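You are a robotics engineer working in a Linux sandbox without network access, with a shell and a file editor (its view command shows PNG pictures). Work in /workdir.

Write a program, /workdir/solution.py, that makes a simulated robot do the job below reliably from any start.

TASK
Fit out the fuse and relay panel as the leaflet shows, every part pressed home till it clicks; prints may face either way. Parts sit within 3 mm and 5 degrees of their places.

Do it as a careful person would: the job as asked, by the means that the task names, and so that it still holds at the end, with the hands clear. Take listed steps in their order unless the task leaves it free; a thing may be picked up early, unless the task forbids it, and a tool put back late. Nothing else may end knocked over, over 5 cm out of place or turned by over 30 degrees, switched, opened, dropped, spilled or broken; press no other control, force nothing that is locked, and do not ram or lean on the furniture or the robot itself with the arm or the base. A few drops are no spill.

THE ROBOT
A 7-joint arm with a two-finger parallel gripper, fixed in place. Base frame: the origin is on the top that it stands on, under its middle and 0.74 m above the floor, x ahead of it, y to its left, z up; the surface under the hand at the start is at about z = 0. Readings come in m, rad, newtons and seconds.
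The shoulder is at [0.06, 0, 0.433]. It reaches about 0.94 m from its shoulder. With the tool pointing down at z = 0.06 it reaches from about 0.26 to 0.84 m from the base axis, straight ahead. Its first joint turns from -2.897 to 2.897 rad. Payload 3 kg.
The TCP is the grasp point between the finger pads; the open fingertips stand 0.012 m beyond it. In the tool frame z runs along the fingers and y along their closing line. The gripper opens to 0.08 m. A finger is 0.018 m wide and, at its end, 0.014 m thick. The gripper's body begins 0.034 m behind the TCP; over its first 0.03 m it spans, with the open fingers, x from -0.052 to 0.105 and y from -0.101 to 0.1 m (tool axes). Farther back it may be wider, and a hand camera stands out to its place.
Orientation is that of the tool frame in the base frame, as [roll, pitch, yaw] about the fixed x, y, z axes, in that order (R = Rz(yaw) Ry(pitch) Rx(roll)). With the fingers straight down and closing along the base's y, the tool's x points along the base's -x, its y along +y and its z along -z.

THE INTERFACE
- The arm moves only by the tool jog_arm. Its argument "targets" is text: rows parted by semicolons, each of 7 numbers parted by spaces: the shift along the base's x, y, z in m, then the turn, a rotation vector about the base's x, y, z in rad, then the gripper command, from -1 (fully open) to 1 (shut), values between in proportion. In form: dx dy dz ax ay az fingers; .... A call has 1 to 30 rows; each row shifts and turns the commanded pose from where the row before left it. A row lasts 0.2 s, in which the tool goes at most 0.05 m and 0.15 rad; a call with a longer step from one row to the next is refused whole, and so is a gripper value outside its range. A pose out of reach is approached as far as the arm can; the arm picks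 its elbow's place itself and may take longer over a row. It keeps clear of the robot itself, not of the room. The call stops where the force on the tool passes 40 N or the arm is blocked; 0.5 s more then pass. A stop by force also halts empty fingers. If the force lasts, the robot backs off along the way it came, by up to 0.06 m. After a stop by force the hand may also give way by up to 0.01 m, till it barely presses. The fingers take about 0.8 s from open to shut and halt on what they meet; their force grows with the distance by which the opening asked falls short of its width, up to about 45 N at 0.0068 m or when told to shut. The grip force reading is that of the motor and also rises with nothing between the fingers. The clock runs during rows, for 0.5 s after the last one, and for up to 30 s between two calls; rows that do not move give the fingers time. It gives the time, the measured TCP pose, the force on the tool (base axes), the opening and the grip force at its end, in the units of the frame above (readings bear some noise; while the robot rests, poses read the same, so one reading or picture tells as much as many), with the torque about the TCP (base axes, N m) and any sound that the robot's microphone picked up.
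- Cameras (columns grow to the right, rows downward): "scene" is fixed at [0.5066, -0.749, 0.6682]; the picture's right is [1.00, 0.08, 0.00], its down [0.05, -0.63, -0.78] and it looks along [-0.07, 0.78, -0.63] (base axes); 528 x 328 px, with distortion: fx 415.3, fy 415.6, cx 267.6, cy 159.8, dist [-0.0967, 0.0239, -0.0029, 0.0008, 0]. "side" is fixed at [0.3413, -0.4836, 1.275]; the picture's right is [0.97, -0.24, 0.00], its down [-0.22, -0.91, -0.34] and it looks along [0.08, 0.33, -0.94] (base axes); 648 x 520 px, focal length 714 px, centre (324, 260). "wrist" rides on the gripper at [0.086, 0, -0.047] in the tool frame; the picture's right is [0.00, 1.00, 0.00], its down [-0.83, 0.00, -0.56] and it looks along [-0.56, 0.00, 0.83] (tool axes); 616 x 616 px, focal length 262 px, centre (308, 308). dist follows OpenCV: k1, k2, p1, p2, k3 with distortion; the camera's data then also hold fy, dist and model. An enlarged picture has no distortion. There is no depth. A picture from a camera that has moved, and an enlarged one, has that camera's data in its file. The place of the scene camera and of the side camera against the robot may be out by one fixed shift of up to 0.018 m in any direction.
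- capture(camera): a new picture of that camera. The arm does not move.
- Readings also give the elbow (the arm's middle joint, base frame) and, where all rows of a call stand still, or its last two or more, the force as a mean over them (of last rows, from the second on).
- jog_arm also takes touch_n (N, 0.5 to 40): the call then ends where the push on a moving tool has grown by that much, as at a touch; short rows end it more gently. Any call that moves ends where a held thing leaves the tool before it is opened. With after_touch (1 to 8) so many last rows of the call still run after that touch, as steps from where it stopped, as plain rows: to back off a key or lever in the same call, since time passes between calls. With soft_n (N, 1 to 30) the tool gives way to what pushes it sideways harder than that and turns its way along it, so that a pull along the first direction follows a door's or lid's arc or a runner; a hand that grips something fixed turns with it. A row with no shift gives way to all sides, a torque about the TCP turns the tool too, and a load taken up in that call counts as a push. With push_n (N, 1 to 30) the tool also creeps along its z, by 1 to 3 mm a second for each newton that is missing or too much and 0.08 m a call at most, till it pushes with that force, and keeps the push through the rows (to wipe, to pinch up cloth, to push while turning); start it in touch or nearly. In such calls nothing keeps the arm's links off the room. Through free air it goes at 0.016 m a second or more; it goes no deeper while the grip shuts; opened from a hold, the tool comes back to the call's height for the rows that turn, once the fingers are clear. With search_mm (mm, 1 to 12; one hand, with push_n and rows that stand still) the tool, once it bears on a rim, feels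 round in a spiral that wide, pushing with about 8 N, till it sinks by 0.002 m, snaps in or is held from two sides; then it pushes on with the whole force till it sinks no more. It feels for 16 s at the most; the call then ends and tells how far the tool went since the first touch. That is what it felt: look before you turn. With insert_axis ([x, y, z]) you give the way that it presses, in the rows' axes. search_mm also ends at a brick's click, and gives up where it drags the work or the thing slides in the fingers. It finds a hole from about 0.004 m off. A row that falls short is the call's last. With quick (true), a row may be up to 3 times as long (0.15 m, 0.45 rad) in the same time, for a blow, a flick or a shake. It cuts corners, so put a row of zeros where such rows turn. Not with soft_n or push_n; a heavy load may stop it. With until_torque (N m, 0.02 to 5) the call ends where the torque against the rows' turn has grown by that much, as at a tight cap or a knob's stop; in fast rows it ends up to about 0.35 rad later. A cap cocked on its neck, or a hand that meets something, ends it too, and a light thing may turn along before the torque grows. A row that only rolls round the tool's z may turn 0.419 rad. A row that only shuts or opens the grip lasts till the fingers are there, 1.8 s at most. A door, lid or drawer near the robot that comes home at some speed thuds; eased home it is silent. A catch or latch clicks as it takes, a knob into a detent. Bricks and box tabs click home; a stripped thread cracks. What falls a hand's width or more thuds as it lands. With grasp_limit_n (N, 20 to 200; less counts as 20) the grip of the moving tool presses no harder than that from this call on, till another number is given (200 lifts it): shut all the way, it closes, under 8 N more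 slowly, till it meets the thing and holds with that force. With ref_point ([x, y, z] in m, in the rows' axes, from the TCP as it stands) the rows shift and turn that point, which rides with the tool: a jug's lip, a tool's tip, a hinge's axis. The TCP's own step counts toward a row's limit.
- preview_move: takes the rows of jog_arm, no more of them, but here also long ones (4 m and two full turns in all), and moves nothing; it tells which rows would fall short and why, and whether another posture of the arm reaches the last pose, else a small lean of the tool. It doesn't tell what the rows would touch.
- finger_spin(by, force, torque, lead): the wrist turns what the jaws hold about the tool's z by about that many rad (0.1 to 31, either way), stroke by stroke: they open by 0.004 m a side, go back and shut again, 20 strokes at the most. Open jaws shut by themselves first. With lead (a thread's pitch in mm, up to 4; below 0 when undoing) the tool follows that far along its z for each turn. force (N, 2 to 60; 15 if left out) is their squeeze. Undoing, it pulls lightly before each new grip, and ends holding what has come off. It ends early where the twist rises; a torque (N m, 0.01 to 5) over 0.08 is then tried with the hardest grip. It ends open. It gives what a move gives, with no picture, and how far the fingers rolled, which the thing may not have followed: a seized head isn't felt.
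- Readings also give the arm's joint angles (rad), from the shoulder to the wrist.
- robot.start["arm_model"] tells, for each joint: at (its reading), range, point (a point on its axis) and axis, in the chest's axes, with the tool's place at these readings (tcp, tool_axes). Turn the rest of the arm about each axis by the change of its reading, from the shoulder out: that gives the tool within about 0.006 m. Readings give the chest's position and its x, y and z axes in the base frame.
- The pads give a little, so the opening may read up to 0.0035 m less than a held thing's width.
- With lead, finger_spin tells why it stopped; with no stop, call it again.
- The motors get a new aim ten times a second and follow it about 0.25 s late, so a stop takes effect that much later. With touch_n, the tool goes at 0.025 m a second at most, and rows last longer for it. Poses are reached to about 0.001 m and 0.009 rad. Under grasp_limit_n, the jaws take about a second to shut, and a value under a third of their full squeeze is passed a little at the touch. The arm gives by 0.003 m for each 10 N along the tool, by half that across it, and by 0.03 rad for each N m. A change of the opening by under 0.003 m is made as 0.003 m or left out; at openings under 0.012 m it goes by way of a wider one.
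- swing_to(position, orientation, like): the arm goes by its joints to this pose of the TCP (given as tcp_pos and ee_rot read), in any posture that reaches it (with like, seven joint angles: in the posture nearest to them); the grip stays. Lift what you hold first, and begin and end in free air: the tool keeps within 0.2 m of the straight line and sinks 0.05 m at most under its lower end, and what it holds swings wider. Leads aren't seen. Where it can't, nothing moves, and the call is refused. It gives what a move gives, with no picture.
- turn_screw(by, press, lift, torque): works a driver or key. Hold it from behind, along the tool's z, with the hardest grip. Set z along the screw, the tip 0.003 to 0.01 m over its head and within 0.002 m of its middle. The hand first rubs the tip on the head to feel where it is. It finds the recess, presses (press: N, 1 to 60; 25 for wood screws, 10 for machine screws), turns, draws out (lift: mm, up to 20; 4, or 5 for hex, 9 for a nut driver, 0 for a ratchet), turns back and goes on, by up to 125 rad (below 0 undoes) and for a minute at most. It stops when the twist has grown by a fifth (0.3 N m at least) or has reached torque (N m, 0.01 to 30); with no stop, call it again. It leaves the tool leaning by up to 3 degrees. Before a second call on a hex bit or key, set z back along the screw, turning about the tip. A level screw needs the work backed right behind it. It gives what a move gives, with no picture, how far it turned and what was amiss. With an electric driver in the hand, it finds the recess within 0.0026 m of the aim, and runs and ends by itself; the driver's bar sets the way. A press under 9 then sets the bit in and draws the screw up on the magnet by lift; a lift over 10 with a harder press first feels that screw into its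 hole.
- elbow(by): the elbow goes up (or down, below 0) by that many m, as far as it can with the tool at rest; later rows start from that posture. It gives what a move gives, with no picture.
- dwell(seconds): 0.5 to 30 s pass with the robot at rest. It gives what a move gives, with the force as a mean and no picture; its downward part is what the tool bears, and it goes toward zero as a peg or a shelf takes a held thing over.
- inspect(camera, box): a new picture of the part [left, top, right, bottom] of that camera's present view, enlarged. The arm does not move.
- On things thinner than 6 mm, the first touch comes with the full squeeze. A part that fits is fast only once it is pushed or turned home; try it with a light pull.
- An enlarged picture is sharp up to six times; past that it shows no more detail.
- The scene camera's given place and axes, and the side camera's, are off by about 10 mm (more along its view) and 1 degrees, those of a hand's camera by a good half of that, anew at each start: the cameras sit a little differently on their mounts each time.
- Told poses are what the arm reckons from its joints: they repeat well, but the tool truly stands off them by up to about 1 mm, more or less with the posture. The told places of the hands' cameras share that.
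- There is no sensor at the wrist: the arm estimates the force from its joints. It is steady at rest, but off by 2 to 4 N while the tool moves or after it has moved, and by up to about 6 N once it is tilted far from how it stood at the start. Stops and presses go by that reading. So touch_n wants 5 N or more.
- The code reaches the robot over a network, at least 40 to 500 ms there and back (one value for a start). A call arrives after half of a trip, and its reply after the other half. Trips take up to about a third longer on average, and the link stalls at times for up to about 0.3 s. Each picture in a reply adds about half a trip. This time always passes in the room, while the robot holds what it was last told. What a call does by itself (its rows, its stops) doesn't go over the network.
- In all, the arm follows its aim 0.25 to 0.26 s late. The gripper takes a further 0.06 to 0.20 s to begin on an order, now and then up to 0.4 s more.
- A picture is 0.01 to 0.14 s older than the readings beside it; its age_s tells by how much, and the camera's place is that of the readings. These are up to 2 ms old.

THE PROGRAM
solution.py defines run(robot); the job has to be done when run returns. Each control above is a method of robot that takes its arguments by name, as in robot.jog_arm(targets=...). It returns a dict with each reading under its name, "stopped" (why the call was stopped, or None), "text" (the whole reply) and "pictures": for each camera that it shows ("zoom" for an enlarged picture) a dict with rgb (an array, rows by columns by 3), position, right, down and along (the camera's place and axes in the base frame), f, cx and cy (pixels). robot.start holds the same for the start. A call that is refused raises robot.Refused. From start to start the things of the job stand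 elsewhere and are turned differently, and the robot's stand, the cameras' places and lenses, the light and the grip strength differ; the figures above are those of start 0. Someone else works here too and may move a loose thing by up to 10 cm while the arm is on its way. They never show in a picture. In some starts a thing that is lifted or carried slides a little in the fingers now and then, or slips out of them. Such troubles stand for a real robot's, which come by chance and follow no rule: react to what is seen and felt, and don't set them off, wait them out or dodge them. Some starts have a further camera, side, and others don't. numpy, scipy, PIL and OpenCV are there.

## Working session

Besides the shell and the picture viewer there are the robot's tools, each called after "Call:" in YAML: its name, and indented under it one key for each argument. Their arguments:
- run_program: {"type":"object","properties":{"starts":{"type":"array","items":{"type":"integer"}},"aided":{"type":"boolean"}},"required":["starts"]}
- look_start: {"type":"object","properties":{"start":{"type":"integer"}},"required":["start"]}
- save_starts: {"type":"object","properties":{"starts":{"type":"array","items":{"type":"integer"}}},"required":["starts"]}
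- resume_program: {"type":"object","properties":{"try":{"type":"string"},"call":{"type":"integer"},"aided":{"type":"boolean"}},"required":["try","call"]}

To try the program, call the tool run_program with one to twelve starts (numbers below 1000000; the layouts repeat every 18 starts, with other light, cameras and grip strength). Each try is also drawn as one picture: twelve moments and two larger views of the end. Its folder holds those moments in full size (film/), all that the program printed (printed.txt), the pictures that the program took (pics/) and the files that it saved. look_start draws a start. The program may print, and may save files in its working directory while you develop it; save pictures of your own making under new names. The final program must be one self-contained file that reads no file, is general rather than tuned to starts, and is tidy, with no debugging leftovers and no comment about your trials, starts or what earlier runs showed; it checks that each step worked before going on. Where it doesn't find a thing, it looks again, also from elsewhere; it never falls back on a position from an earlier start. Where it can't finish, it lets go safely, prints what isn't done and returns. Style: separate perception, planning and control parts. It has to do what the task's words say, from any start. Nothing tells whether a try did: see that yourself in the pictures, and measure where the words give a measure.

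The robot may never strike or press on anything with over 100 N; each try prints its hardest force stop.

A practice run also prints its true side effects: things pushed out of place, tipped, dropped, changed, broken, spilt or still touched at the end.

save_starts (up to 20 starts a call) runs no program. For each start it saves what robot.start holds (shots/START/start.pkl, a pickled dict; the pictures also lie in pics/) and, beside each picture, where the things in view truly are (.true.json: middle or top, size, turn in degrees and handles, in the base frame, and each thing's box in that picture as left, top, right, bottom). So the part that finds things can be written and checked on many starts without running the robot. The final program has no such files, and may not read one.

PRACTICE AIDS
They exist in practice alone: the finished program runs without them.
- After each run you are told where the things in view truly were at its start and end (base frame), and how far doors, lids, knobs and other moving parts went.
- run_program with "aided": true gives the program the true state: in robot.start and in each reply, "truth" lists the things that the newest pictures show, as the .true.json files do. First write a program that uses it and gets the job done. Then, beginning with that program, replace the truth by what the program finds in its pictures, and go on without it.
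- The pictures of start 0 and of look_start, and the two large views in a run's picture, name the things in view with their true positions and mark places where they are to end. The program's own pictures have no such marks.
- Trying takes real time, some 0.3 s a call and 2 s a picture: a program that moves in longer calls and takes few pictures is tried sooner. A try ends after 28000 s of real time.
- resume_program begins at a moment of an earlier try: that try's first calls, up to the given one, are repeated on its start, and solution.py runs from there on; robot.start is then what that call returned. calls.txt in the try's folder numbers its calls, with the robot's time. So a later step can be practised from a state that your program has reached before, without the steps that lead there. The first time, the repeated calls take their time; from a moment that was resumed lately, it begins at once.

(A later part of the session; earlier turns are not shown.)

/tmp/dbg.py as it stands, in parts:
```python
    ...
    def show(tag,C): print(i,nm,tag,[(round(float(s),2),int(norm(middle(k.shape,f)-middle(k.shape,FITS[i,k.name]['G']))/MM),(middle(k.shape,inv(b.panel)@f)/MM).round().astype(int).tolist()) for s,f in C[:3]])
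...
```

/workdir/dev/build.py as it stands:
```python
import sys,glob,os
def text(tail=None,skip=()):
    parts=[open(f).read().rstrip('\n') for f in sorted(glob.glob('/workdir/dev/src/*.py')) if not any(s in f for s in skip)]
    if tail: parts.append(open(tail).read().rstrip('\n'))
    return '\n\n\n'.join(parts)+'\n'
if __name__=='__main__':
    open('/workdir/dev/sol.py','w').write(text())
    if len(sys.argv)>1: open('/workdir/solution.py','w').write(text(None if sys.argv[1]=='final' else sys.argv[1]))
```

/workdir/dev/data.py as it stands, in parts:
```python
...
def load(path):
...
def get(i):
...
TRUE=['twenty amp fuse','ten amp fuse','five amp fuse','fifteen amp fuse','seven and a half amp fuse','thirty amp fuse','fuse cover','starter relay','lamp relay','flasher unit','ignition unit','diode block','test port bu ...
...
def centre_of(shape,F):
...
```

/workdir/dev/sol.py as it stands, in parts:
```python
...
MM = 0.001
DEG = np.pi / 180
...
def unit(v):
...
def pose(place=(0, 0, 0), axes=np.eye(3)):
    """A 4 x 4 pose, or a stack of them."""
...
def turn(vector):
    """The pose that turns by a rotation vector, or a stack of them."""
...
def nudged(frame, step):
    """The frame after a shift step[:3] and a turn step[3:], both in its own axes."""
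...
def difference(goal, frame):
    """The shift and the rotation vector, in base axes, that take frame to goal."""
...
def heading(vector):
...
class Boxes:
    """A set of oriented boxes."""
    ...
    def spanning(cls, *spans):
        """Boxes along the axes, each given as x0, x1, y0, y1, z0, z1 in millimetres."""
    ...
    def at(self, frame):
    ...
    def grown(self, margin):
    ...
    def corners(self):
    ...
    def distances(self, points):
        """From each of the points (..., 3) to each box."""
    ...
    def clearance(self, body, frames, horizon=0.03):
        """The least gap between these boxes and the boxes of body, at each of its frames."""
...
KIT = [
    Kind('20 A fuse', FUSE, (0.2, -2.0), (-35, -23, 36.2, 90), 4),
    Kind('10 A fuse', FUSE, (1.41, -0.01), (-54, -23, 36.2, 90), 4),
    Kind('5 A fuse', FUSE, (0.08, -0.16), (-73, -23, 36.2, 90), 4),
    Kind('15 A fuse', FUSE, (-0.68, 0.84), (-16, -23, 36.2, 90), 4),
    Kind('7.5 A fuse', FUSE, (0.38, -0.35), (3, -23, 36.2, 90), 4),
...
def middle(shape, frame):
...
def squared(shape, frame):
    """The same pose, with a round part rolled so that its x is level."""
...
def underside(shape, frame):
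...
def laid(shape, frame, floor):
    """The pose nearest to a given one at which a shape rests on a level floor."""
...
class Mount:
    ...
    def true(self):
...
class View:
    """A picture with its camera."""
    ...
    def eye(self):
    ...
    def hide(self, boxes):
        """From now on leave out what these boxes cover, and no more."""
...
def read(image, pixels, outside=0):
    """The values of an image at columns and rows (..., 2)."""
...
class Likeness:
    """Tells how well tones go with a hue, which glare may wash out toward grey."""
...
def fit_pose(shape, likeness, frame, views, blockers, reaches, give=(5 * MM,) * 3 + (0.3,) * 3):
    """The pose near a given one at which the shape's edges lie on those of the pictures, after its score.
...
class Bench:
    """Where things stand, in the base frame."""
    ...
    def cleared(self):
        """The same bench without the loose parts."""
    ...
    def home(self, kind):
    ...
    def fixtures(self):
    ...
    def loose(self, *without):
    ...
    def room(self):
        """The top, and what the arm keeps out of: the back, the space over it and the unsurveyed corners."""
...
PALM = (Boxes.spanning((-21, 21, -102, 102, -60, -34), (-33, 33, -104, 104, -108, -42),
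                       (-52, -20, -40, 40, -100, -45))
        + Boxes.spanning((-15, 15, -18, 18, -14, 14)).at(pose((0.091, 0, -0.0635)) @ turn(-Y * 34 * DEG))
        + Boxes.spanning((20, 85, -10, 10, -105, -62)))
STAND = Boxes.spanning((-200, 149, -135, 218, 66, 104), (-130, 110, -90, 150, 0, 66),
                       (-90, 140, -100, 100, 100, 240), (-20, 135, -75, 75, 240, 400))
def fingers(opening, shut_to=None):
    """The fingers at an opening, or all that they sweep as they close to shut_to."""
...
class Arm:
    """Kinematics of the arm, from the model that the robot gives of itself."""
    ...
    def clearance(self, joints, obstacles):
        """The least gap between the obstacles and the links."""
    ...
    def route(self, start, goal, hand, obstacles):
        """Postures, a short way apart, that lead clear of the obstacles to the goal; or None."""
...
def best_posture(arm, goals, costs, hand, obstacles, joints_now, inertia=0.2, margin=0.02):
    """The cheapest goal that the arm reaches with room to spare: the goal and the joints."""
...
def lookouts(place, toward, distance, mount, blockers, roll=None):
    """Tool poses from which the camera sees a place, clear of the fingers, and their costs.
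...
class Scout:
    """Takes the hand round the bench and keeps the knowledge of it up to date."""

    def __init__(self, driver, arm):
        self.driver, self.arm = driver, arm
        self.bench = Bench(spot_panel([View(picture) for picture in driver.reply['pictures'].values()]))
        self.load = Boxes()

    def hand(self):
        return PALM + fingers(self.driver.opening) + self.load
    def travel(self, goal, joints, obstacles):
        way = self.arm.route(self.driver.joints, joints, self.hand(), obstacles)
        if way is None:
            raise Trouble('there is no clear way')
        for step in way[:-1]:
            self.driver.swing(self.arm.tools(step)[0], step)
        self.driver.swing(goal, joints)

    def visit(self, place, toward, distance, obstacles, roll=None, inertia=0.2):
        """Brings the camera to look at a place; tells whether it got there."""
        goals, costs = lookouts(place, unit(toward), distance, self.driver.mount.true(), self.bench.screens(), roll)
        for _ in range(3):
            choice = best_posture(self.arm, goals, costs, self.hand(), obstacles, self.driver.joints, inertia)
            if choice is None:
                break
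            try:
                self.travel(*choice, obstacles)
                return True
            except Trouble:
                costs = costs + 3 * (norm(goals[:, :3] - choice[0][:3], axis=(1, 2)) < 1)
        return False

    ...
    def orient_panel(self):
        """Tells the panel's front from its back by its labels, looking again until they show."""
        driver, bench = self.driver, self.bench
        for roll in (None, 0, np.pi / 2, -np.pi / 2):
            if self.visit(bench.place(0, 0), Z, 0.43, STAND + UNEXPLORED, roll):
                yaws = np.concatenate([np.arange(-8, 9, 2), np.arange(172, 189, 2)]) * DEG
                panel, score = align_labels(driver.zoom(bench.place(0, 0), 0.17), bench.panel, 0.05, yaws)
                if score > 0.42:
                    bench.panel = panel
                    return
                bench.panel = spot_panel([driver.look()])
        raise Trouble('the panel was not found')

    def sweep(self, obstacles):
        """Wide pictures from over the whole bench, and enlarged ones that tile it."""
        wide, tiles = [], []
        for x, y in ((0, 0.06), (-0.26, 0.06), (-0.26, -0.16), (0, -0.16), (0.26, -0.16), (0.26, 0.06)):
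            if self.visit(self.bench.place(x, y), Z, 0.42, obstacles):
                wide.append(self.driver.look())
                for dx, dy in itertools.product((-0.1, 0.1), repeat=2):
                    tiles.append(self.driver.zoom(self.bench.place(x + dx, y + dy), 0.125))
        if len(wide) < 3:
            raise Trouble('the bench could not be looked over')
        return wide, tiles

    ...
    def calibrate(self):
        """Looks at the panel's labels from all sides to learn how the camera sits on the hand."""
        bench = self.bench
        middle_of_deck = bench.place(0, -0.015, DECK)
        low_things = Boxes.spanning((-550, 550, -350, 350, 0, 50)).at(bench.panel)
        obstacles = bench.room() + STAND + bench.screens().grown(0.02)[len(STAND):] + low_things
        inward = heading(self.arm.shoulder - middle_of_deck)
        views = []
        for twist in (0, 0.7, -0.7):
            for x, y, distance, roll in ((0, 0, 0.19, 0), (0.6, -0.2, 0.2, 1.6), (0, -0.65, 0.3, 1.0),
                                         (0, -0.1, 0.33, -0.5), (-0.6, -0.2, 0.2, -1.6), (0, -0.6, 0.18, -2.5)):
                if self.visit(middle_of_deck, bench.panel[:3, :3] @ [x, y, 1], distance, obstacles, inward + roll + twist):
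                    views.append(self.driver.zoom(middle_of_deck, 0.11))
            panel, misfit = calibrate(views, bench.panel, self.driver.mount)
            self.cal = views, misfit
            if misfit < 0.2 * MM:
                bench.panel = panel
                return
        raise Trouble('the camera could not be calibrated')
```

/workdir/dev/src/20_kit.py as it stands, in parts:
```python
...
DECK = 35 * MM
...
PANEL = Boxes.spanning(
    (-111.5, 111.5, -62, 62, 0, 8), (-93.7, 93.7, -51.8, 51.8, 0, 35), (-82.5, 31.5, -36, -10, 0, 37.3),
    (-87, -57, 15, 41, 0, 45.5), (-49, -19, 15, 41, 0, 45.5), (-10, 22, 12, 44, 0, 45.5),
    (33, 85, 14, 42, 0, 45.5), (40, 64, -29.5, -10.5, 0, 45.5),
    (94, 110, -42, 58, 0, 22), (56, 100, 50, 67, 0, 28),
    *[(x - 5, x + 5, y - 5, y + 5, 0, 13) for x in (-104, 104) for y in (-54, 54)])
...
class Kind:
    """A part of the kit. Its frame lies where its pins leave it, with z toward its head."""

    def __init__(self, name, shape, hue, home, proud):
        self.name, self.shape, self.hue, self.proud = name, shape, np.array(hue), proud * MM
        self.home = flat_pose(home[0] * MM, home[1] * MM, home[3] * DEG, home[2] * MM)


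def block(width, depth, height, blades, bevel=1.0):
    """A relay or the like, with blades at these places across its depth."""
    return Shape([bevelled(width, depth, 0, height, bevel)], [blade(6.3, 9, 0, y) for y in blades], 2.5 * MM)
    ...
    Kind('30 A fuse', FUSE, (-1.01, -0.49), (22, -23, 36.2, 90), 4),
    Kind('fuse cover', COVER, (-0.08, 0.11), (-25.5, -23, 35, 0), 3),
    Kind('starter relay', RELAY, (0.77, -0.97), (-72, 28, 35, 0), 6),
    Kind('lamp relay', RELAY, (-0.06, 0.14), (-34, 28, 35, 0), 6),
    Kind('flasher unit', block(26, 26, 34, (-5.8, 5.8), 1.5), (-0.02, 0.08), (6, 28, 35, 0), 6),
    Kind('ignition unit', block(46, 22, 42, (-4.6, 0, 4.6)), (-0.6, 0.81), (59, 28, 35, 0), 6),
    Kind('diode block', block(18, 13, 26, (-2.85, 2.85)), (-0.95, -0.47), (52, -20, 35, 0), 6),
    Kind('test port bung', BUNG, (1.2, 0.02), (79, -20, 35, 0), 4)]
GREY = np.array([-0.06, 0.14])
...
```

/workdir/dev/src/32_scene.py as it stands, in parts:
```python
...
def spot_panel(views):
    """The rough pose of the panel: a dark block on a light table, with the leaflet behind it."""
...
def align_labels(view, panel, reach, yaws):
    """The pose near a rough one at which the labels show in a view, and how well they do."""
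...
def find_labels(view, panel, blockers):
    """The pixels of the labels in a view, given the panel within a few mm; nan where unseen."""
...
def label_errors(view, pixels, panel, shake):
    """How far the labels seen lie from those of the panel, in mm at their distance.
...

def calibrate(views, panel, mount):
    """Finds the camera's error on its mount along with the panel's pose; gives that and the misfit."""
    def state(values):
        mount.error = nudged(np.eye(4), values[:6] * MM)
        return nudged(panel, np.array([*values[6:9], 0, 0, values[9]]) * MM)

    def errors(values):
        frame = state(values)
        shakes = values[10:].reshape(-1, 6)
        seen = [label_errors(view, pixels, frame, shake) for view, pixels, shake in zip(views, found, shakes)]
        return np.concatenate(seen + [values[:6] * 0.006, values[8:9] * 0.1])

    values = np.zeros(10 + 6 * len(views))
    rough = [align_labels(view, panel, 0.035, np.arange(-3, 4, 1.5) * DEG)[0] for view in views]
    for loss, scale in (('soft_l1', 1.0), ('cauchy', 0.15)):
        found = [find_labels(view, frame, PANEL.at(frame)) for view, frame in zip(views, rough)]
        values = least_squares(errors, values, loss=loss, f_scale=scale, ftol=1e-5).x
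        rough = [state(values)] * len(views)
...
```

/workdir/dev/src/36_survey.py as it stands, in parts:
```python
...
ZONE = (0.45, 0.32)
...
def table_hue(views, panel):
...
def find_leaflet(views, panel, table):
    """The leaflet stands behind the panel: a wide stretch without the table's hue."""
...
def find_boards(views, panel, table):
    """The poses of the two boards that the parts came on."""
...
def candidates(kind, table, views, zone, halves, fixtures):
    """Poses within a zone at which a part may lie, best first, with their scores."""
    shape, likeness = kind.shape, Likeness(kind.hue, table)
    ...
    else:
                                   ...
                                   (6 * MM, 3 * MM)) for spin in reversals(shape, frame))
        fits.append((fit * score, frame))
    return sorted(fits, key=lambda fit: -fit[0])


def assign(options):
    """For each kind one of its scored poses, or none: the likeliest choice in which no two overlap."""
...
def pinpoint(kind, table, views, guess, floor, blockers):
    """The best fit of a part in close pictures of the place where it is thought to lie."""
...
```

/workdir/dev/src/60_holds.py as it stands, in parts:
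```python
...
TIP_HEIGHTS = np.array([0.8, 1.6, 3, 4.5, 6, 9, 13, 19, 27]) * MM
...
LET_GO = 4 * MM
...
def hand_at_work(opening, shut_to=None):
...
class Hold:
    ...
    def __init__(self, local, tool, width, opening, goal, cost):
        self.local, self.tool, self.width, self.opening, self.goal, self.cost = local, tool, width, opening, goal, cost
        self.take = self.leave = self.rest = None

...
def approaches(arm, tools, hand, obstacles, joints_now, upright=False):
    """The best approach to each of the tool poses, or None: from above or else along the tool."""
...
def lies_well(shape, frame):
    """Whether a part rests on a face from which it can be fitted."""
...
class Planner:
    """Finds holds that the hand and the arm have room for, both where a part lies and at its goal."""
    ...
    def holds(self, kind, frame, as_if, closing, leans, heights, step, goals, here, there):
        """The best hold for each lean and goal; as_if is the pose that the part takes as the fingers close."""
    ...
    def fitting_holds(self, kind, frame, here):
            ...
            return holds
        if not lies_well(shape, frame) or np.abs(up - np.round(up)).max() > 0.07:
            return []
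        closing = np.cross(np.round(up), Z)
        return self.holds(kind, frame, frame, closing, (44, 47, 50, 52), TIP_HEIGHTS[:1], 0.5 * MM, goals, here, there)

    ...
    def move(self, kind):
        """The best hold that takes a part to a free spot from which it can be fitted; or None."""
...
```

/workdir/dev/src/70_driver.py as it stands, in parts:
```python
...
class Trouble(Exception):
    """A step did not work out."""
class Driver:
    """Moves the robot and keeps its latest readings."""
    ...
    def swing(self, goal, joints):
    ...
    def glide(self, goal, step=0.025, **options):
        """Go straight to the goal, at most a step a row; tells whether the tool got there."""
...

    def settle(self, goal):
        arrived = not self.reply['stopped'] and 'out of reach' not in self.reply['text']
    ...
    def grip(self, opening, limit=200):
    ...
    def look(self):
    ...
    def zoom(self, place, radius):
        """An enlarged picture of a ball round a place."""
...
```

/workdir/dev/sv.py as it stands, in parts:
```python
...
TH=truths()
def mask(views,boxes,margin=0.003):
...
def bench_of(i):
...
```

```bash
cd /workdir; python3 - <<'E'
p='dev/src/36_survey.py'; s=open(p).read()
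s=s.replace("        fits.append((fit * score, frame))\n","""        afloat = np.clip(min(underside(shape, frame), fixtures.clearance(shape.solid, frame[None])[0]), 0, 1)
        fits.append((fit * score / (1 + (afloat / 0.01) ** 2), frame))
""")
s+='''

def settled(kind, table, views, fit, floors, blockers):
    """The fit of a part that lies flat on one of the floors, if that explains the pictures about as well."""
    shape, (score, frame) = kind.shape, fit
    frame = squared(shape, frame)
    flat = laid(shape, frame, min(floors, key=lambda floor: abs(floor - underside(shape, frame))))
    if norm(difference(flat, frame)[1]) > 10 * DEG or abs(middle(shape, flat)[2] - middle(shape, frame)[2]) > 3 * MM:
        return score, frame
    flat_score, refitted = refit(kind, table, views, flat, blockers, (2 * MM, 1.2 * MM, 1.2 * MM))
    if flat_score < 0.85 * score:
        return score, frame
    return flat_score, laid(shape, refitted, underside(shape, flat))


def refit(kind, table, views, frame, blockers, reaches):
    """The fit of a part that may have shifted and turned on its floor."""
    up = np.abs(frame[2, :3])
    give = np.concatenate([(3 - 2.8 * up) * MM, 0.004 + 0.1 * up])
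    return fit_pose(kind.shape, Likeness(kind.hue, table), frame, views, blockers, reaches, give)
'''
open(p,'w').write(s)
E
python3 dev/build.py; cat > dev/t_settle.py <<'E'
from sv import *
import multiprocessing as mp
cv2.setNumThreads(1)
A=pickle.load(open('/workdir/dev/assigned.pkl','rb'))
F2=pickle.load(open('/workdir/dev/fits2.pkl','rb'))
def one(i):
    d=get(i); V=d['V']; table=table_hue([V[k] for k in V if k.startswith('mid')],d['panel']); res={}; b=bench_of(i)
    for j,(kind,n) in enumerate(zip(KIT,TRUE)):
        views=[V[f'{n}/{k}'] for k in range(3) if f'{n}/{k}' in V]
        for v in views: v.opening=0.08
        mask(views,Boxes()); t=TH[i][n]
        blockers=(b.fixtures()+STAND).grown(-MM); r=F2[i,kind.name]; z=d['panel'][2,3]
        sc,G=settled(kind,table,views,(r['sc'],r['G']),(z,z+0.008),blockers)
        flat=abs(underside(kind.shape,G)-z)<1e-6 or abs(underside(kind.shape,G)-z-0.008)<1e-6
        res[i,kind.name]=dict(G=G,sc=sc,flat=flat,err=(centre_of(kind.shape,G)-t['centre'])/MM-r['med'],tilt=np.degrees(np.arccos(G[2,2])),true=t,free=r['sc'],ftilt=np.degrees(np.arccos(r['G'][2,2])),under=(underside(kind.shape,r['G'])-z)/MM,fup=r['G'][2,:3])
        for v in views: v.blurred={}
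    return res
if __name__=='__main__':
    R={}
    with mp.Pool(2) as p:
        for r in p.map(one,range(18),1): R.update(r)
    for k,r in R.items():
        if not r['flat'] or abs(r['tilt']-r['true']['tilt'])>2 or norm(r['err'])>1.5: print(k,'flat' if r['flat'] else 'free',r['err'].round(1),'tilt',round(r['tilt'],1),r['true']['tilt'],'up',r['fup'].round(2),'under %.1f'%r['under'],np.round([r['sc'],r['free']],2))
    pickle.dump(R,open('fits3.pkl','wb'))
E
cd dev; OMP_NUM_THREADS=1 python3 t_settle.py | cut -c1-150
```

```text
(0, 'ignition unit') free [-0.2 -0.3 -0.6] tilt 88.5 88 up [-0.18  0.98  0.03] under -0.8 [0.56 0.56]
(1, '5 A fuse') free [ 0.  -0.5  0.6] tilt 86.7 87 up [0.02 1.   0.06] under 8.4 [0.63 0.63]
(1, 'starter relay') free [ 0.2 -0.5  0. ] tilt 72.2 72 up [0.03 0.95 0.3 ] under -0.2 [0.36 0.36]
(2, 'fuse cover') free [ 0.8 -0.5 -1.3] tilt 10.0 10 up [ 0.04 -0.17  0.98] under -0.5 [0.15 0.15]
(2, 'flasher unit') free [ 0.8  0.4 -0.9] tilt 91.4 90 up [ 0.1   0.99 -0.02] under 6.1 [0.37 0.37]
(2, 'ignition unit') free [ 0.1  0.2 -1.7] tilt 97.7 95 up [-0.09  0.99 -0.13] under -1.2 [0.39 0.39]
(2, 'test port bung') flat [-1.1 -1.6 -1.1] tilt 90.0 90 up [-0.26  0.96 -0.  ] under -1.2 [0.39 0.43]
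(3, 'fuse cover') free [-0.2  0.  -0.7] tilt 0.6 0 up [0.   0.01 1.  ] under -1.3 [0.11 0.11]
(4, 'fuse cover') free [-0.3  0.1 -0.5] tilt 6.1 6 up [-0.08 -0.07  0.99] under -0.5 [0.16 0.16]
(4, 'ignition unit') free [ 0.7 -0.  -0.6] tilt 103.1 102 up [ 0.01  0.97 -0.23] under -1.0 [0.48 0.48]
(5, 'flasher unit') free [ 0.   0.1 -2. ] tilt 87.7 90 up [-1.   -0.01  0.04] under -2.7 [0.22 0.22]
(6, '7.5 A fuse') free [ 0.  -0.6  0.1] tilt 81.9 82 up [0.37 0.92 0.14] under 0.7 [0.57 0.57]
(6, 'fuse cover') free [-0.   0.  -0.8] tilt 6.8 10 up [-0.03 -0.11  0.99] under 0.7 [0.17 0.17]
(6, 'lamp relay') free [ 0.6  0.6 -0.1] tilt 79.1 79 up [-0.16  0.97  0.19] under -0.0 [0.38 0.38]
(7, 'starter relay') free [ 0.5 -0.3 -1. ] tilt 90.7 90 up [-0.37  0.93 -0.01] under -0.9 [0.35 0.35]
(7, 'diode block') free [0.7 0.1 0.2] tilt 104.9 102 up [-0.34  0.91 -0.26] under 0.0 [0.55 0.55]
(8, 'lamp relay') free [ 0.6 -0.3 -0.3] tilt 90.3 90 up [ 0.57  0.82 -0.01] under 0.4 [0.35 0.35]
(8, 'flasher unit') free [ 0.5  0.1 -0.2] tilt 90.2 90 up [-0.94  0.35 -0.  ] under 0.8 [0.21 0.21]
(9, 'fuse cover') free [-1.1  0.5  0. ] tilt 5.5 5 up [-0.09 -0.01  1.  ] under -0.5 [0.14 0.14]
(9, 'flasher unit') free [-0.6 -0.4 -0.3] tilt 89.1 90 up [-0.95  0.33  0.02] under -0.1 [0.19 0.19]
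(9, 'ignition unit') free [ 0.5 -1.  -0.1] tilt 85.5 84 up [-0.11  0.99  0.08] under -0.3 [0.62 0.62]
(9, 'diode block') free [1.4 0.3 0. ] tilt 102.1 100 up [ 0.02  0.98 -0.21] under -0.6 [0.46 0.46]
(10, '5 A fuse') free [ 0.4 -0.3  0.1] tilt 83.4 87 up [0.04 0.99 0.12] under 0.7 [0.53 0.53]
(10, '30 A fuse') free [-0.2  0.   0. ] tilt 86.8 86 up [0.47 0.88 0.06] under 1.2 [0.38 0.38]
(10, 'starter relay') free [ 0.2  0.5 -0.9] tilt 93.4 90 up [ 0.02  1.   -0.06] under -0.8 [0.41 0.41]
(10, 'lamp relay') free [ 0.2 -0.4  0. ] tilt 90.8 90 up [-0.01  1.   -0.01] under 9.0 [0.67 0.67]
(10, 'flasher unit') flat [-0.9 -0.5 -1.4] tilt 90.0 90 up [-1.    0.01  0.  ] under 8.4 [0.26 0.25]
(10, 'diode block') flat [-0.4 -0.2 -1.9] tilt 90.0 90 up [ 0.03  1.   -0.02] under -0.3 [0.31 0.35]
(10, 'test port bung') flat [-0.   0.2 -1.9] tilt 90.0 90 up [ 0.14  0.99 -0.01] under 0.8 [0.44 0.45]
(11, 'fuse cover') free [-0.3  0.1 -0.1] tilt 7.8 8 up [-0.05  0.13  0.99] under 0.4 [0.15 0.15]
(11, 'starter relay') free [ 0.2  0.2 -0.3] tilt 67.5 67 up [0.01 0.92 0.38] under -0.7 [0.42 0.42]
(12, 'fuse cover') free [-0.3 -0.3 -0.7] tilt 5.3 5 up [-0.07 -0.06  1.  ] under -0.7 [0.18 0.18]
(13, 'starter relay') free [0.9 0.3 0. ] tilt 93.4 90 up [ 0.4   0.91 -0.06] under -0.4 [0.38 0.38]
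(13, 'ignition unit') free [ 0.   0.3 -0.7] tilt 83.7 83 up [-0.07  0.99  0.11] under 0.4 [0.52 0.52]
(14, 'lamp relay') free [ 0.4 -0.1  0. ] tilt 83.0 79 up [0.26 0.96 0.12] under 0.4 [0.32 0.32]
(15, 'starter relay') free [-0.1  0.1  0.4] tilt 109.8 109 up [ 0.01  0.94 -0.34] under 0.6 [0.48 0.48]
(15, 'flasher unit') free [0.1 0.2 0.5] tilt 100.4 100 up [-0.97  0.14 -0.18] under 1.3 [0.34 0.34]
(15, 'ignition unit') free [-0.  -0.6 -1. ] tilt 89.9 90 up [0.22 0.97 0.  ] under 0.0 [0.66 0.66]
(16, '30 A fuse') free [-0.   0.6  0.9] tilt 86.2 87 up [-0.02  1.    0.07] under 9.4 [0.78 0.78]
(16, 'fuse cover') free [ 0.   0.  -1.3] tilt 4.3 4 up [-0.07 -0.03  1.  ] under -0.0 [0.13 0.13]
(16, 'diode block') flat [-0.1 -0.7 -1.4] tilt 90.0 90 up [ 0.01  1.   -0.05] under -0.8 [0.47 0.5 ]
(16, 'test port bung') flat [ 0.4 -0.6 -1.4] tilt 90.0 90 up [ 0.2   0.98 -0.01] under 0.8 [0.54 0.53]
(17, 'fuse cover') free [ 0.  -0.9  0. ] tilt 3.8 4 up [-0.07  0.    1.  ] under 0.1 [0.11 0.11]
(17, 'starter relay') free [-0.3  0.7 -0.4] tilt 96.2 96 up [-0.    0.99 -0.11] under -0.2 [0.44 0.44]/workdir/dev/t_settle.py:15: RuntimeWarning: invalid value encountered in arccos
  res[i,kind.name]=dict(G=G,sc=sc,flat=flat,err=(centre_of(kind.shape,G)-t['centre'])/MM-r['med'],tilt=np.degrees(np.arccos(G[2,2])),true=t,free=r['sc'],ftilt=np.degrees(np.arccos(r['G'][2,2])),under=(underside(kind.shape,r['G'])-z)/MM,fup=r['G'][2,:3])
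```

```bash
cd /workdir; python3 - <<'E'
p='dev/src/36_survey.py'; s=open(p).read()
a=s.index('    if norm(difference(flat, frame)[1]) > 10'); b=s.index('def refit')
s=s[:a]+'''    tilt = norm(difference(flat, frame)[1])
    if tilt > 10 * DEG or abs(middle(shape, flat)[2] - middle(shape, frame)[2]) > 3 * MM:
        return score, frame
    flat_score, refitted = refit(kind, table, views, flat, blockers, (2 * MM, 1.2 * MM, 1.2 * MM))
    if flat_score < 0.85 * score and tilt * norm(shape.size) > 2.6 * MM:
        return score, frame
    return score, laid(shape, refitted, underside(shape, flat))


'''+s[b:]
s+='''

def fit_held(kind, table, view, local):
    """The score of a part in the hand and the tool's pose in its frame; the fingers let it slide in their plane."""
    across = np.abs(local[:3, 1])
    give = np.concatenate([(3 - 2.9 * across) * MM, 0.004 + 0.12 * across])
    score, frame = fit_pose(kind.shape, Likeness(kind.hue, table), view.tool @ inv(local), [view], Boxes(),
                            (5 * MM, 2.5 * MM, 1.2 * MM, 0.8 * MM), give)
    return score, inv(frame) @ view.tool
'''
open(p,'w').write(s)
p='dev/src/32_scene.py'; s=open(p).read()
s=s.replace('''def calibrate(''','''def sight_panel(view, panel, blockers):
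    """The panel's pose as the arm reckons places in the posture of a view; None if too few labels show."""
    pixels = find_labels(view, panel, blockers)
    if np.sum(~np.isnan(pixels[:, 0])) < 3:
        return None
    shake = least_squares(lambda values: label_errors(view, pixels, panel, values), np.zeros(6), loss='cauchy', f_scale=0.3).x
    return view.frame @ inv(nudged(view.frame, shake * MM)) @ panel


def calibrate(''')
open(p,'w').write(s)
p='dev/src/60_holds.py'; s=open(p).read()
s=s.replace("if not lies_well(shape, frame) or np.abs(up - np.round(up)).max() > 0.07:","if not lies_well(shape, frame) or norm(difference(laid(shape, frame, 0), frame)[1]) > DEG:")
s=s.replace('''        closing = np.cross(np.round(up), Z)
        return self.holds(kind, frame, frame, closing, (44, 47, 50, 52), TIP_HEIGHTS[:1], 0.5 * MM, goals, here, there)''','''        closing = np.cross(np.round(up), Z)
        return self.holds(kind, frame, frame, closing, (44, 47, 50, 52), TIP_HEIGHTS[:1], 0.5 * MM, goals, here, there)''')
open(p,'w').write(s)
p='dev/src/20_kit.py'; s=open(p).read()
s=s.replace("(-25.5, -23, 35, 0), 3)","(-25.5, -23, 35, 0), 1)")
open(p,'w').write(s)
p='dev/src/70_driver.py'; s=open(p).read()
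s=s.replace('''    def settle(self''','''    def feel(self, goal, force=6):
        """Creep toward the goal; tells whether the tool touched something on the way."""
        return not self.glide(goal, step=MM, touch_n=force)

    def trim(self, goal):
        """Go to a goal close by, and make up for what the arm falls short of it."""
        aim = goal
        for _ in range(3):
            if not self.glide(aim, step=4 * MM, touch_n=10):
                return False
            shift, spin = difference(goal, self.tool)
            if norm(shift) < 0.3 * MM and norm(spin) < 0.006:
                break
            aim = pose(aim[:3, 3] + 0.8 * shift, turn(0.8 * spin)[:3, :3] @ aim[:3, :3])
        return True

    def settle(self''')
open(p,'w').write(s)
E
cat > dev/src/75_looking.py <<'E'
# ======================================================================================
# Control: getting about and looking
# ======================================================================================

UNEXPLORED = Boxes.spanning((200, 1300, -1300, 1300, 0, 285), (0, 200, 280, 1300, 0, 285), (0, 200, -1300, -220, 0, 285))


class Scout:
    """Takes the hand round the bench and keeps the knowledge of it up to date."""

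    def __init__(self, driver, arm):
        self.driver, self.arm = driver, arm
        self.bench = Bench(spot_panel([View(picture) for picture in driver.reply['pictures'].values()]))
        self.load = Boxes()
        self.scores = {}
        self.blanks = {kind: [] for kind in KIT}

    def hand(self):
        return PALM + fingers(self.driver.opening) + self.load

    def travel(self, goal, joints, obstacles):
        way = self.arm.route(self.driver.joints, joints, self.hand(), obstacles)
        if way is None:
            raise Trouble('there is no clear way')
        for step in way[:-1]:
            self.driver.swing(self.arm.tools(step)[0], step)
        self.driver.swing(goal, joints)

    def visit(self, place, toward, distance, obstacles, roll=None, blockers=Boxes()):
        """Brings the camera to look at a place; tells whether it got there."""
        goals, costs = lookouts(place, unit(toward), distance, self.driver.mount.true(), self.bench.screens() + blockers, roll)
        for _ in range(3):
            choice = best_posture(self.arm, goals, costs, self.hand(), obstacles, self.driver.joints)
            if choice is None:
                break
            try:
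                self.travel(*choice, obstacles)
                return True
            except Trouble:
                costs = costs + 3 * (norm(goals[:, :3] - choice[0][:3], axis=(1, 2)) < 1)
        return False

    def mask(self, views, boxes=Boxes(), margin=0.003):
        for view in views:
            view.hide((fingers(view.opening) + PALM[:2]).grown(margin).at(view.tool) + boxes)

    def survey(self):
        """Finds the panel, the leaflet, the boards and the parts."""
        driver, bench = self.driver, self.bench
        driver.glide(pose(Z * max(0.36 - driver.tool[2, 3], 0)) @ driver.aim)
        self.orient_panel()
        wide, tiles = self.sweep(bench.room() + STAND + UNEXPLORED)
        self.place_leaflet(wide, 0.02)
        self.calibrate()
        self.place_leaflet(wide, 0.003)
        self.take_stock(tiles, (0,))

    def orient_panel(self):
        """Tells the panel's front from its back by its labels, looking again until they show."""
        driver, bench = self.driver, self.bench
        for roll in (None, 0, np.pi / 2, -np.pi / 2):
            if self.visit(bench.place(0, 0), Z, 0.43, STAND + UNEXPLORED, roll):
                yaws = np.concatenate([np.arange(-8, 9, 2), np.arange(172, 189, 2)]) * DEG
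                panel, score = align_labels(driver.zoom(bench.place(0, 0), 0.17), bench.panel, 0.05, yaws)
                if score > 0.42:
                    bench.panel = panel
                    return
                bench.panel = spot_panel([driver.look()])
        raise Trouble('the panel was not found')

    def sweep(self, obstacles):
        """Wide pictures from over the whole bench, and enlarged ones that tile it."""
        wide, tiles = [], []
        for x, y in ((0, 0.06), (-0.26, 0.06), (-0.26, -0.16), (0, -0.16), (0.26, -0.16), (0.26, 0.06)):
            if self.visit(self.bench.place(x, y), Z, 0.42, obstacles):
                wide.append(self.driver.look())
                for dx, dy in itertools.product((-0.1, 0.1), repeat=2):
                    tiles.append(self.driver.zoom(self.bench.place(x + dx, y + dy), 0.125))
        if len(wide) < 3:
            raise Trouble('the bench could not be looked over')
        return wide, tiles

    def place_leaflet(self, wide, margin):
        bench = self.bench
        self.mask(wide, STAND.grown(margin), margin)
        bench.table = table_hue(wide, bench.panel)
        bench.leaflet = find_leaflet(wide, bench.panel, bench.table)

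    def calibrate(self):
        """Looks at the panel's labels from all sides to learn how the camera sits on the hand."""
        bench = self.bench
        middle_of_deck = bench.place(0, -0.015, DECK)
        low_things = Boxes.spanning((-550, 550, -350, 350, 0, 50)).at(bench.panel)
        obstacles = bench.room() + STAND + bench.screens().grown(0.02)[len(STAND):] + low_things
        inward = heading(self.arm.shoulder - middle_of_deck)
        views = []
        for twist in (0, 0.7, -0.7):
            for x, y, distance, roll in ((0, 0, 0.19, 0), (0.6, -0.2, 0.2, 1.6), (0, -0.65, 0.3, 1.0),
                                         (0, -0.1, 0.33, -0.5), (-0.6, -0.2, 0.2, -1.6), (0, -0.6, 0.18, -2.5)):
                if self.visit(middle_of_deck, bench.panel[:3, :3] @ [x, y, 1], distance, obstacles, inward + roll + twist):
                    views.append(self.driver.zoom(middle_of_deck, 0.11))
            panel, misfit = calibrate(views, bench.panel, self.driver.mount)
            if misfit < 0.2 * MM:
                bench.panel = panel
                return
        raise Trouble('the camera could not be calibrated')

    def take_stock(self, tiles, levels):
        """Finds the boards and the loose parts; faint ones are also sought at these levels on the panel."""
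        bench = self.bench
        screens = bench.screens().grown(0.003) + bench.cleared().loose().grown(MM)
        self.mask(tiles, screens + PANEL.at(bench.panel).grown(-2 * MM))
        bench.boards = find_boards(tiles, bench.panel, bench.table)

        def search(kind, zone, halves):
            return [(score, frame) for score, frame in candidates(kind, bench.table, tiles, zone, halves, bench.fixtures())
                    if all(norm(middle(kind.shape, frame) - blank) > 0.012 for blank in self.blanks[kind])]

        options = {kind: search(kind, bench.panel, ZONE) for kind in KIT if kind not in bench.fitted}
        found = assign(options)
        self.mask(tiles, screens)
        for kind, level in itertools.product(options, levels):
            if kind not in found or found[kind][0] < (0.1 if level else 0.3):
                options[kind] += search(kind, bench.panel @ pose(Z * level), (0.125, 0.075))
                options[kind].sort(key=lambda fit: -fit[0])
        bench.parts = bench.cleared().parts
        bench.parts.update({kind: frame for kind, (_, frame) in assign(options).items()})

    def find(self, kind):
        """Makes sure where a part lies, and looks the bench over again if it is not where it was."""
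        for _ in range(3):
            if kind in self.bench.parts and self.examine(kind):
                return
            self.driver.grip(0.08)
            self.take_stock(self.sweep(self.bench.obstacles())[1], (0, DECK))
        if kind not in self.bench.parts or not self.examine(kind):
            raise Trouble(f'the {kind.name} was not found')

    def examine(self, kind):
        """Looks at a part closely from three sides; tells whether it is there."""
        bench, guess = self.bench, self.bench.parts[kind]
        place, views = middle(kind.shape, guess), []
        blockers = bench.fixtures() + bench.loose(kind)
        for x, y in ((0.45, -0.35), (-0.45, -0.35), (0, 0.05)):
            if self.visit(place, bench.panel[:3, :3] @ [x, y, 1], 0.22, bench.obstacles(), blockers=blockers):
                views.append(self.driver.zoom(place, 0.045 + 0.3 * kind.shape.size.max()))
        self.mask(views)
        blockers = (blockers + bench.screens()).grown(-MM)
        floor = bench.panel[2, 3] + DECK * (place[2] > DECK and PANEL.at(bench.panel).distances(place).min() < 0.03)
        fit = pinpoint(kind, bench.table, views, guess, floor, blockers)
        if fit[0] < kind.faintest:
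            self.blanks[kind].append(place)
            return False
        self.scores[kind], bench.parts[kind] = settled(kind, bench.table, views, fit, floor + np.array([0, 0.008]), blockers)
        return True

    def sight(self, kind):
        """The small level move that takes a part from where it is thought to lie to where the camera sees it."""
        bench, shape, frame = self.bench, kind.shape, self.bench.parts[kind]
        view = self.driver.zoom(middle(shape, frame), 0.012 + 0.6 * shape.size.max())
        self.mask([view], margin=MM)
        blockers = (bench.fixtures() + bench.loose(kind)).grown(-MM)
        score, seen = refit(kind, bench.table, [view], frame, blockers, (3 * MM, 1.5 * MM, 1.2 * MM))
        shift, spin = difference(seen @ pose(shape.middle), frame @ pose(shape.middle))
        if score < 0.5 * kind.faintest or norm(shift) > 3 * MM:
            raise Trouble(f'the {kind.name} is not where it was')
        place = middle(shape, frame)
        return pose(place + shift * [1, 1, 0]) @ turn(Z * spin[2]) @ pose(-place)

    def sight_held(self, kind, local):
        """The score of the part in the hand, and the tool's pose in its frame."""
        view = self.driver.zoom(middle(kind.shape, self.driver.tool @ inv(local)), 0.015 + 0.6 * kind.shape.size.max())
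        self.mask([view], margin=0.3 * MM)
        return fit_held(kind, self.bench.table, view, local)

    def sight_panel(self):
        """The small move that takes the panel from where it is thought to stand to where the camera sees it."""
        bench = self.bench
        view = self.driver.zoom(bench.place(0, -0.015, DECK), 0.11)
        panel = sight_panel(view, bench.panel, bench.fixtures() + bench.cleared().loose() + self.hand().at(view.tool))
        return np.eye(4) if panel is None else panel @ inv(bench.panel)
E
cat > dev/src/80_handling.py <<'E'
# ======================================================================================
# Control: handling the parts
# ======================================================================================

def raised(frame, height):
    return pose(Z * height) @ frame


class Fitter:
    """Takes the parts, lays them ready where need be, starts them in their places and presses them home."""

    def __init__(self, robot):
        self.driver, self.arm = Driver(robot), Arm(robot.start)
        self.scout = Scout(self.driver, self.arm)
        self.bench = self.scout.bench

    def planner(self):
        return Planner(self.arm, self.bench, self.driver.joints)

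    def install(self, kind):
        troubles = 0
        for _ in range(12):
            try:
                self.scout.find(kind)
                hold = self.planner().fit(kind)
                if hold is None:
                    self.make_ready(kind)
                    continue
                self.take(kind, hold)
                self.start(kind, hold)
                self.press(kind)
                return
            except Trouble as trouble:
                troubles += 1
                if troubles == 5:
                    raise
                self.note(trouble)
        raise Trouble(f'the {kind.name} could not be laid ready')

    def note(self, *words):
        pass

    def make_ready(self, kind):
        hold = self.planner().move(kind)
        if hold is None:
            raise Trouble(f'there is no room to take the {kind.name}')
        self.take(kind, hold)
        self.scout.travel(hold.leave.hover, hold.leave.joints, self.bench.obstacles(kind))
        self.set_down(kind, hold, hold.leave)
        self.bench.parts[kind] = hold.rest

    def take(self, kind, hold):
        """Grips a part and lifts it."""
        driver, scout, bench, shape = self.driver, self.scout, self.bench, kind.shape
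        driver.grip(hold.opening)
        scout.travel(hold.take.hover, hold.take.joints, bench.obstacles())
        back = unit(hold.take.hover[:3, 3] - hold.tool[:3, 3])
        try:
            if not driver.glide(pose(back * 0.045) @ hold.tool, step=0.012):
                raise Trouble(f'the hand was stopped over the {kind.name}')
            tool = scout.sight(kind) @ hold.tool
            if not driver.trim(pose(back * 0.009) @ tool):
                raise Trouble(f'the hand was stopped over the {kind.name}')
            tool = self.reach_down(kind, tool, back)
            shift, spin = difference(inv(tool) @ driver.tool, np.eye(4))
            hold.local = nudged(hold.local, [shift[0], 0, shift[2], 0, spin[1], 0])
            driver.grip(0, limit=20 if abs(hold.local[2, 1]) > 0.5 else 200)
            if not holds_part(shape, hold.local, driver.opening):
                raise Trouble(f'the fingers did not close on the {kind.name}')
        except Trouble:
            driver.grip(hold.opening)
            driver.glide(pose(back * 0.05) @ driver.aim, step=0.01)
            driver.glide(hold.take.hover)
            raise
        hold.held = driver.opening
        scout.load = shape.solid.at(inv(hold.local))
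        driver.glide(pose(back * 0.015) @ driver.aim, step=0.005)
        driver.glide(hold.take.hover, step=0.015)
        self.check_grip(kind, hold)

    def reach_down(self, kind, tool, back):
        """Brings the fingers round a part; tips that go close to its floor feel for it. Gives the tool's pose meant."""
        driver = self.driver
        gap = fingers(0).at(tool).corners()[..., 2].min() - underside(kind.shape, self.bench.parts[kind])
        beyond = gap + 1.5 * MM if gap < 2 * MM else 0
        if driver.feel(pose(-back * beyond / back[2]) @ tool):
            early = driver.tool[2, 3] - tool[2, 3] + gap - 0.2 * MM
            if not beyond or early > 2 * MM:
                raise Trouble(f'the fingers met something beside the {kind.name}')
            tool = raised(tool, early)
        driver.trim(tool)
        return tool

    def check_grip(self, kind, hold):
        if abs(self.driver.opening - hold.held) > 2.5 * MM:
            self.scout.load = Boxes()
            raise Trouble(f'the {kind.name} slipped')

    def set_down(self, kind, hold, way):
        """Lowers the part in the hand along a way until it rests, and lets it go."""
        driver = self.driver
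        back = unit(way.hover[:3, 3] - way.tool[:3, 3])
        if driver.glide(pose(back * 0.04) @ way.tool, step=0.015) and driver.glide(pose(back * 0.004) @ way.tool, touch_n=8):
            driver.feel(raised(way.tool, -MM))
        self.let_go(hold.opening, way)

    def let_go(self, opening, way):
        driver = self.driver
        driver.grip(opening)
        self.scout.load = Boxes()
        back = unit(way.hover[:3, 3] - way.tool[:3, 3])
        driver.glide(pose(back * 0.02) @ driver.aim, step=0.005)
        driver.glide(way.hover)

    def start(self, kind, hold):
        """Starts the part in the hand in its place, and lets it go."""
        driver, scout = self.driver, self.scout
        scout.travel(hold.leave.hover, hold.leave.joints, self.bench.obstacles(kind))
        self.check_grip(kind, hold)
        goal = scout.sight_panel() @ hold.goal
        driver.glide(raised(goal, 0.04) @ hold.local, step=0.015)
        score, local = scout.sight_held(kind, hold.local)
        self.note('held', score, inv(hold.local) @ local)
        tool = goal @ hold.local
        for x, y in ((0, 0), (1, 0), (-1, 0), (0, 1), (0, -1), (2, 0), (-2, 0)):
            aim = tool @ pose((0, y * MM, 0))
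            aim = pose(unit(np.cross(tool[:3, 1], Z)) * x * MM) @ aim
            driver.trim(raised(aim, kind.entry - kind.proud + 2 * MM))
            driver.feel(raised(driver.aim, kind.proud - kind.entry - 2 * MM), 10)
            left = driver.tool[2, 3] - aim[2, 3]
            self.note('insert', x, y, left, driver.force)
            if left < max(kind.entry - kind.proud - 2 * MM, 0):
                break
            driver.glide(raised(driver.aim, 2 * MM), step=2 * MM)
        else:
            driver.glide(hold.leave.hover, step=0.01)
            raise Trouble(f'the {kind.name} would not go in')
        self.bench.parts[kind] = goal
        self.let_go(hold.width + LET_GO, hold.leave)

    def press(self, kind):
        """Presses a part that has been started until it clicks home."""
        driver, bench = self.driver, self.bench
        way = self.planner().press(kind)
        if way is None:
            raise Trouble(f'there is no room to press the {kind.name}')
        driver.grip(0)
        self.scout.travel(way.hover, way.joints, bench.obstacles())
        driver.glide(raised(way.tool, 0.03), step=0.02)
        driver.trim(raised(way.tool, kind.entry + 2 * MM))
        clicks = driver.clicks
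        for force in (18, 27, 34):
            driver.feel(raised(way.tool, -0.015), force)
            self.note('press', force, driver.tool[2, 3] - way.tool[2, 3], driver.force, driver.clicks - clicks)
            if driver.clicks > clicks:
                break
        left = driver.tool[2, 3] - way.tool[2, 3]
        driver.glide(way.hover)
        if left > 1.5 * MM:
            raise Trouble(f'the {kind.name} did not go home')
        bench.parts[kind] = bench.home(kind)
        bench.fitted.append(kind)


def holds_part(shape, local, opening):
    """Whether an opening of the fingers goes with a part held in this way, by its pins or by its body."""
    closing = np.abs(local[:3, 1])
    return shape.size @ closing - 3.5 * MM < opening < np.ptp(shape.corners @ closing) + 1.5 * MM
E
python3 - <<'E'
p='/workdir/dev/src/60_holds.py'; s=open(p).read()
s+='''
    def press(self, kind):
        """The approach of the shut fingertips to the top of a part that is home; or None."""
        top = self.bench.home(kind) @ pose(Z * (kind.shape.corners[:, 2].max() + 13.5 * MM))
        tools = top @ turn(Z * np.arange(4)[:, None] * np.pi / 2) @ turn(X * np.pi)
        ways = approaches(self.arm, tools, hand_at_work(0), self.bench.obstacles(kind), self.joints, upright=True)
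        way = min(filter(None, ways), key=lambda one: one.cost, default=None)
        if way:
            way.tool = pose(-Z * 1.5 * MM) @ way.tool
        return way
'''
s=s.replace("self.take = self.leave = self.rest = None","self.take = self.leave = self.rest = self.held = None")
open(p,'w').write(s)
p='/workdir/dev/src/20_kit.py'; s=open(p).read()
s=s.replace('''    """A part of the kit. Its frame lies where its pins leave it, with z toward its head."""

    def __init__(self, name, shape, hue, home, proud):
        self.name, self.shape, self.hue, self.proud = name, shape, np.array(hue), proud * MM
''','''    """A part of the kit. Its frame lies where its pins leave it, with z toward its head.

    It meets its socket at the height entry over its home, and is let go at the height proud.
    """

    def __init__(self, name, shape, hue, home, entry, proud, faintest):
        self.name, self.shape, self.hue, self.faintest = name, shape, np.array(hue), faintest
        self.entry, self.proud = entry * MM, proud * MM
''')
s=s.replace("90), 4)","90), 7.6, 4, 0.22)").replace("35, 0), 1)","35, 0), 14, 1, 0.07)").replace("(79, -20, 35, 0), 4)","(79, -20, 35, 0), 8, 4, 0.25)")
s=s.replace("(52, -20, 35, 0), 6)","(52, -20, 35, 0), 10.5, 5, 0.22)").replace("(59, 28, 35, 0), 6)","(59, 28, 35, 0), 10.5, 5, 0.22)").replace("(-72, 28, 35, 0), 6)","(-72, 28, 35, 0), 10.5, 5, 0.2)").replace("35, 0), 6)","35, 0), 10.5, 5, 0.13)")
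open(p,'w').write(s)
E
tail -c 2600 dev/src/20_kit.py | head -24; python3 -c "
import pickle; d=pickle.load(open('/workdir/runs/013_start1/data.pkl','rb')); print(d['truth']['starter relay'])"
```

```text
 block(24, 20, 28, (-4.8, 4.8))
BUNG = Shape([turned((8.5, 0), (8.5, 11.1), (7, 13.3)), turned((4.5, 0), (4.5, -6.5), (3.3, -8))], (), 1.5 * MM)
COVER = Shape([cuboid(121, 33, 0, 20)], (), 4 * MM)

# In the order of the leaflet's steps, the fuses of each step from the middle of the row outward,
# which leaves the leaning hand room. A hue is log(red / green) and log(blue / green), less the table's.
KIT = [
    Kind('20 A fuse', FUSE, (0.2, -2.0), (-35, -23, 36.2, 90), 7.6, 4, 0.22),
    Kind('10 A fuse', FUSE, (1.41, -0.01), (-54, -23, 36.2, 90), 7.6, 4, 0.22),
    Kind('5 A fuse', FUSE, (0.08, -0.16), (-73, -23, 36.2, 90), 7.6, 4, 0.22),
    Kind('15 A fuse', FUSE, (-0.68, 0.84), (-16, -23, 36.2, 90), 7.6, 4, 0.22),
    Kind('7.5 A fuse', FUSE, (0.38, -0.35), (3, -23, 36.2, 90), 7.6, 4, 0.22),
    Kind('30 A fuse', FUSE, (-1.01, -0.49), (22, -23, 36.2, 90), 7.6, 4, 0.22),
    Kind('fuse cover', COVER, (-0.08, 0.11), (-25.5, -23, 35, 0), 14, 1, 0.07),
    Kind('starter relay', RELAY, (0.77, -0.97), (-72, 28, 35, 0), 10.5, 5, 0.2),
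    Kind('lamp relay', RELAY, (-0.06, 0.14), (-34, 28, 35, 0), 10.5, 5, 0.13),
    Kind('flasher unit', block(26, 26, 34, (-5.8, 5.8), 1.5), (-0.02, 0.08), (6, 28, 35, 0), 10.5, 5, 0.13),
    Kind('ignition unit', block(46, 22, 42, (-4.6, 0, 4.6)), (-0.6, 0.81), (59, 28, 35, 0), 10.5, 5, 0.22),
    Kind('diode block', block(18, 13, 26, (-2.85, 2.85)), (-0.95, -0.47), (52, -20, 35, 0), 10.5, 5, 0.22),
    Kind('test port bung', BUNG, (1.2, 0.02), (79, -20, 35, 0), 8, 4, 0.25)]
GREY = np.array([-0.06, 0.14])


def middle(shape, frame):
{'name': 'starter relay', 'centre': [0.59, 0.304, 0.012], 'size': [0.024, 0.02, 0.037], 'yaw': 34.0, 'tilt': 72, 'foot_top_z': [-0.003, 0.027]}
```

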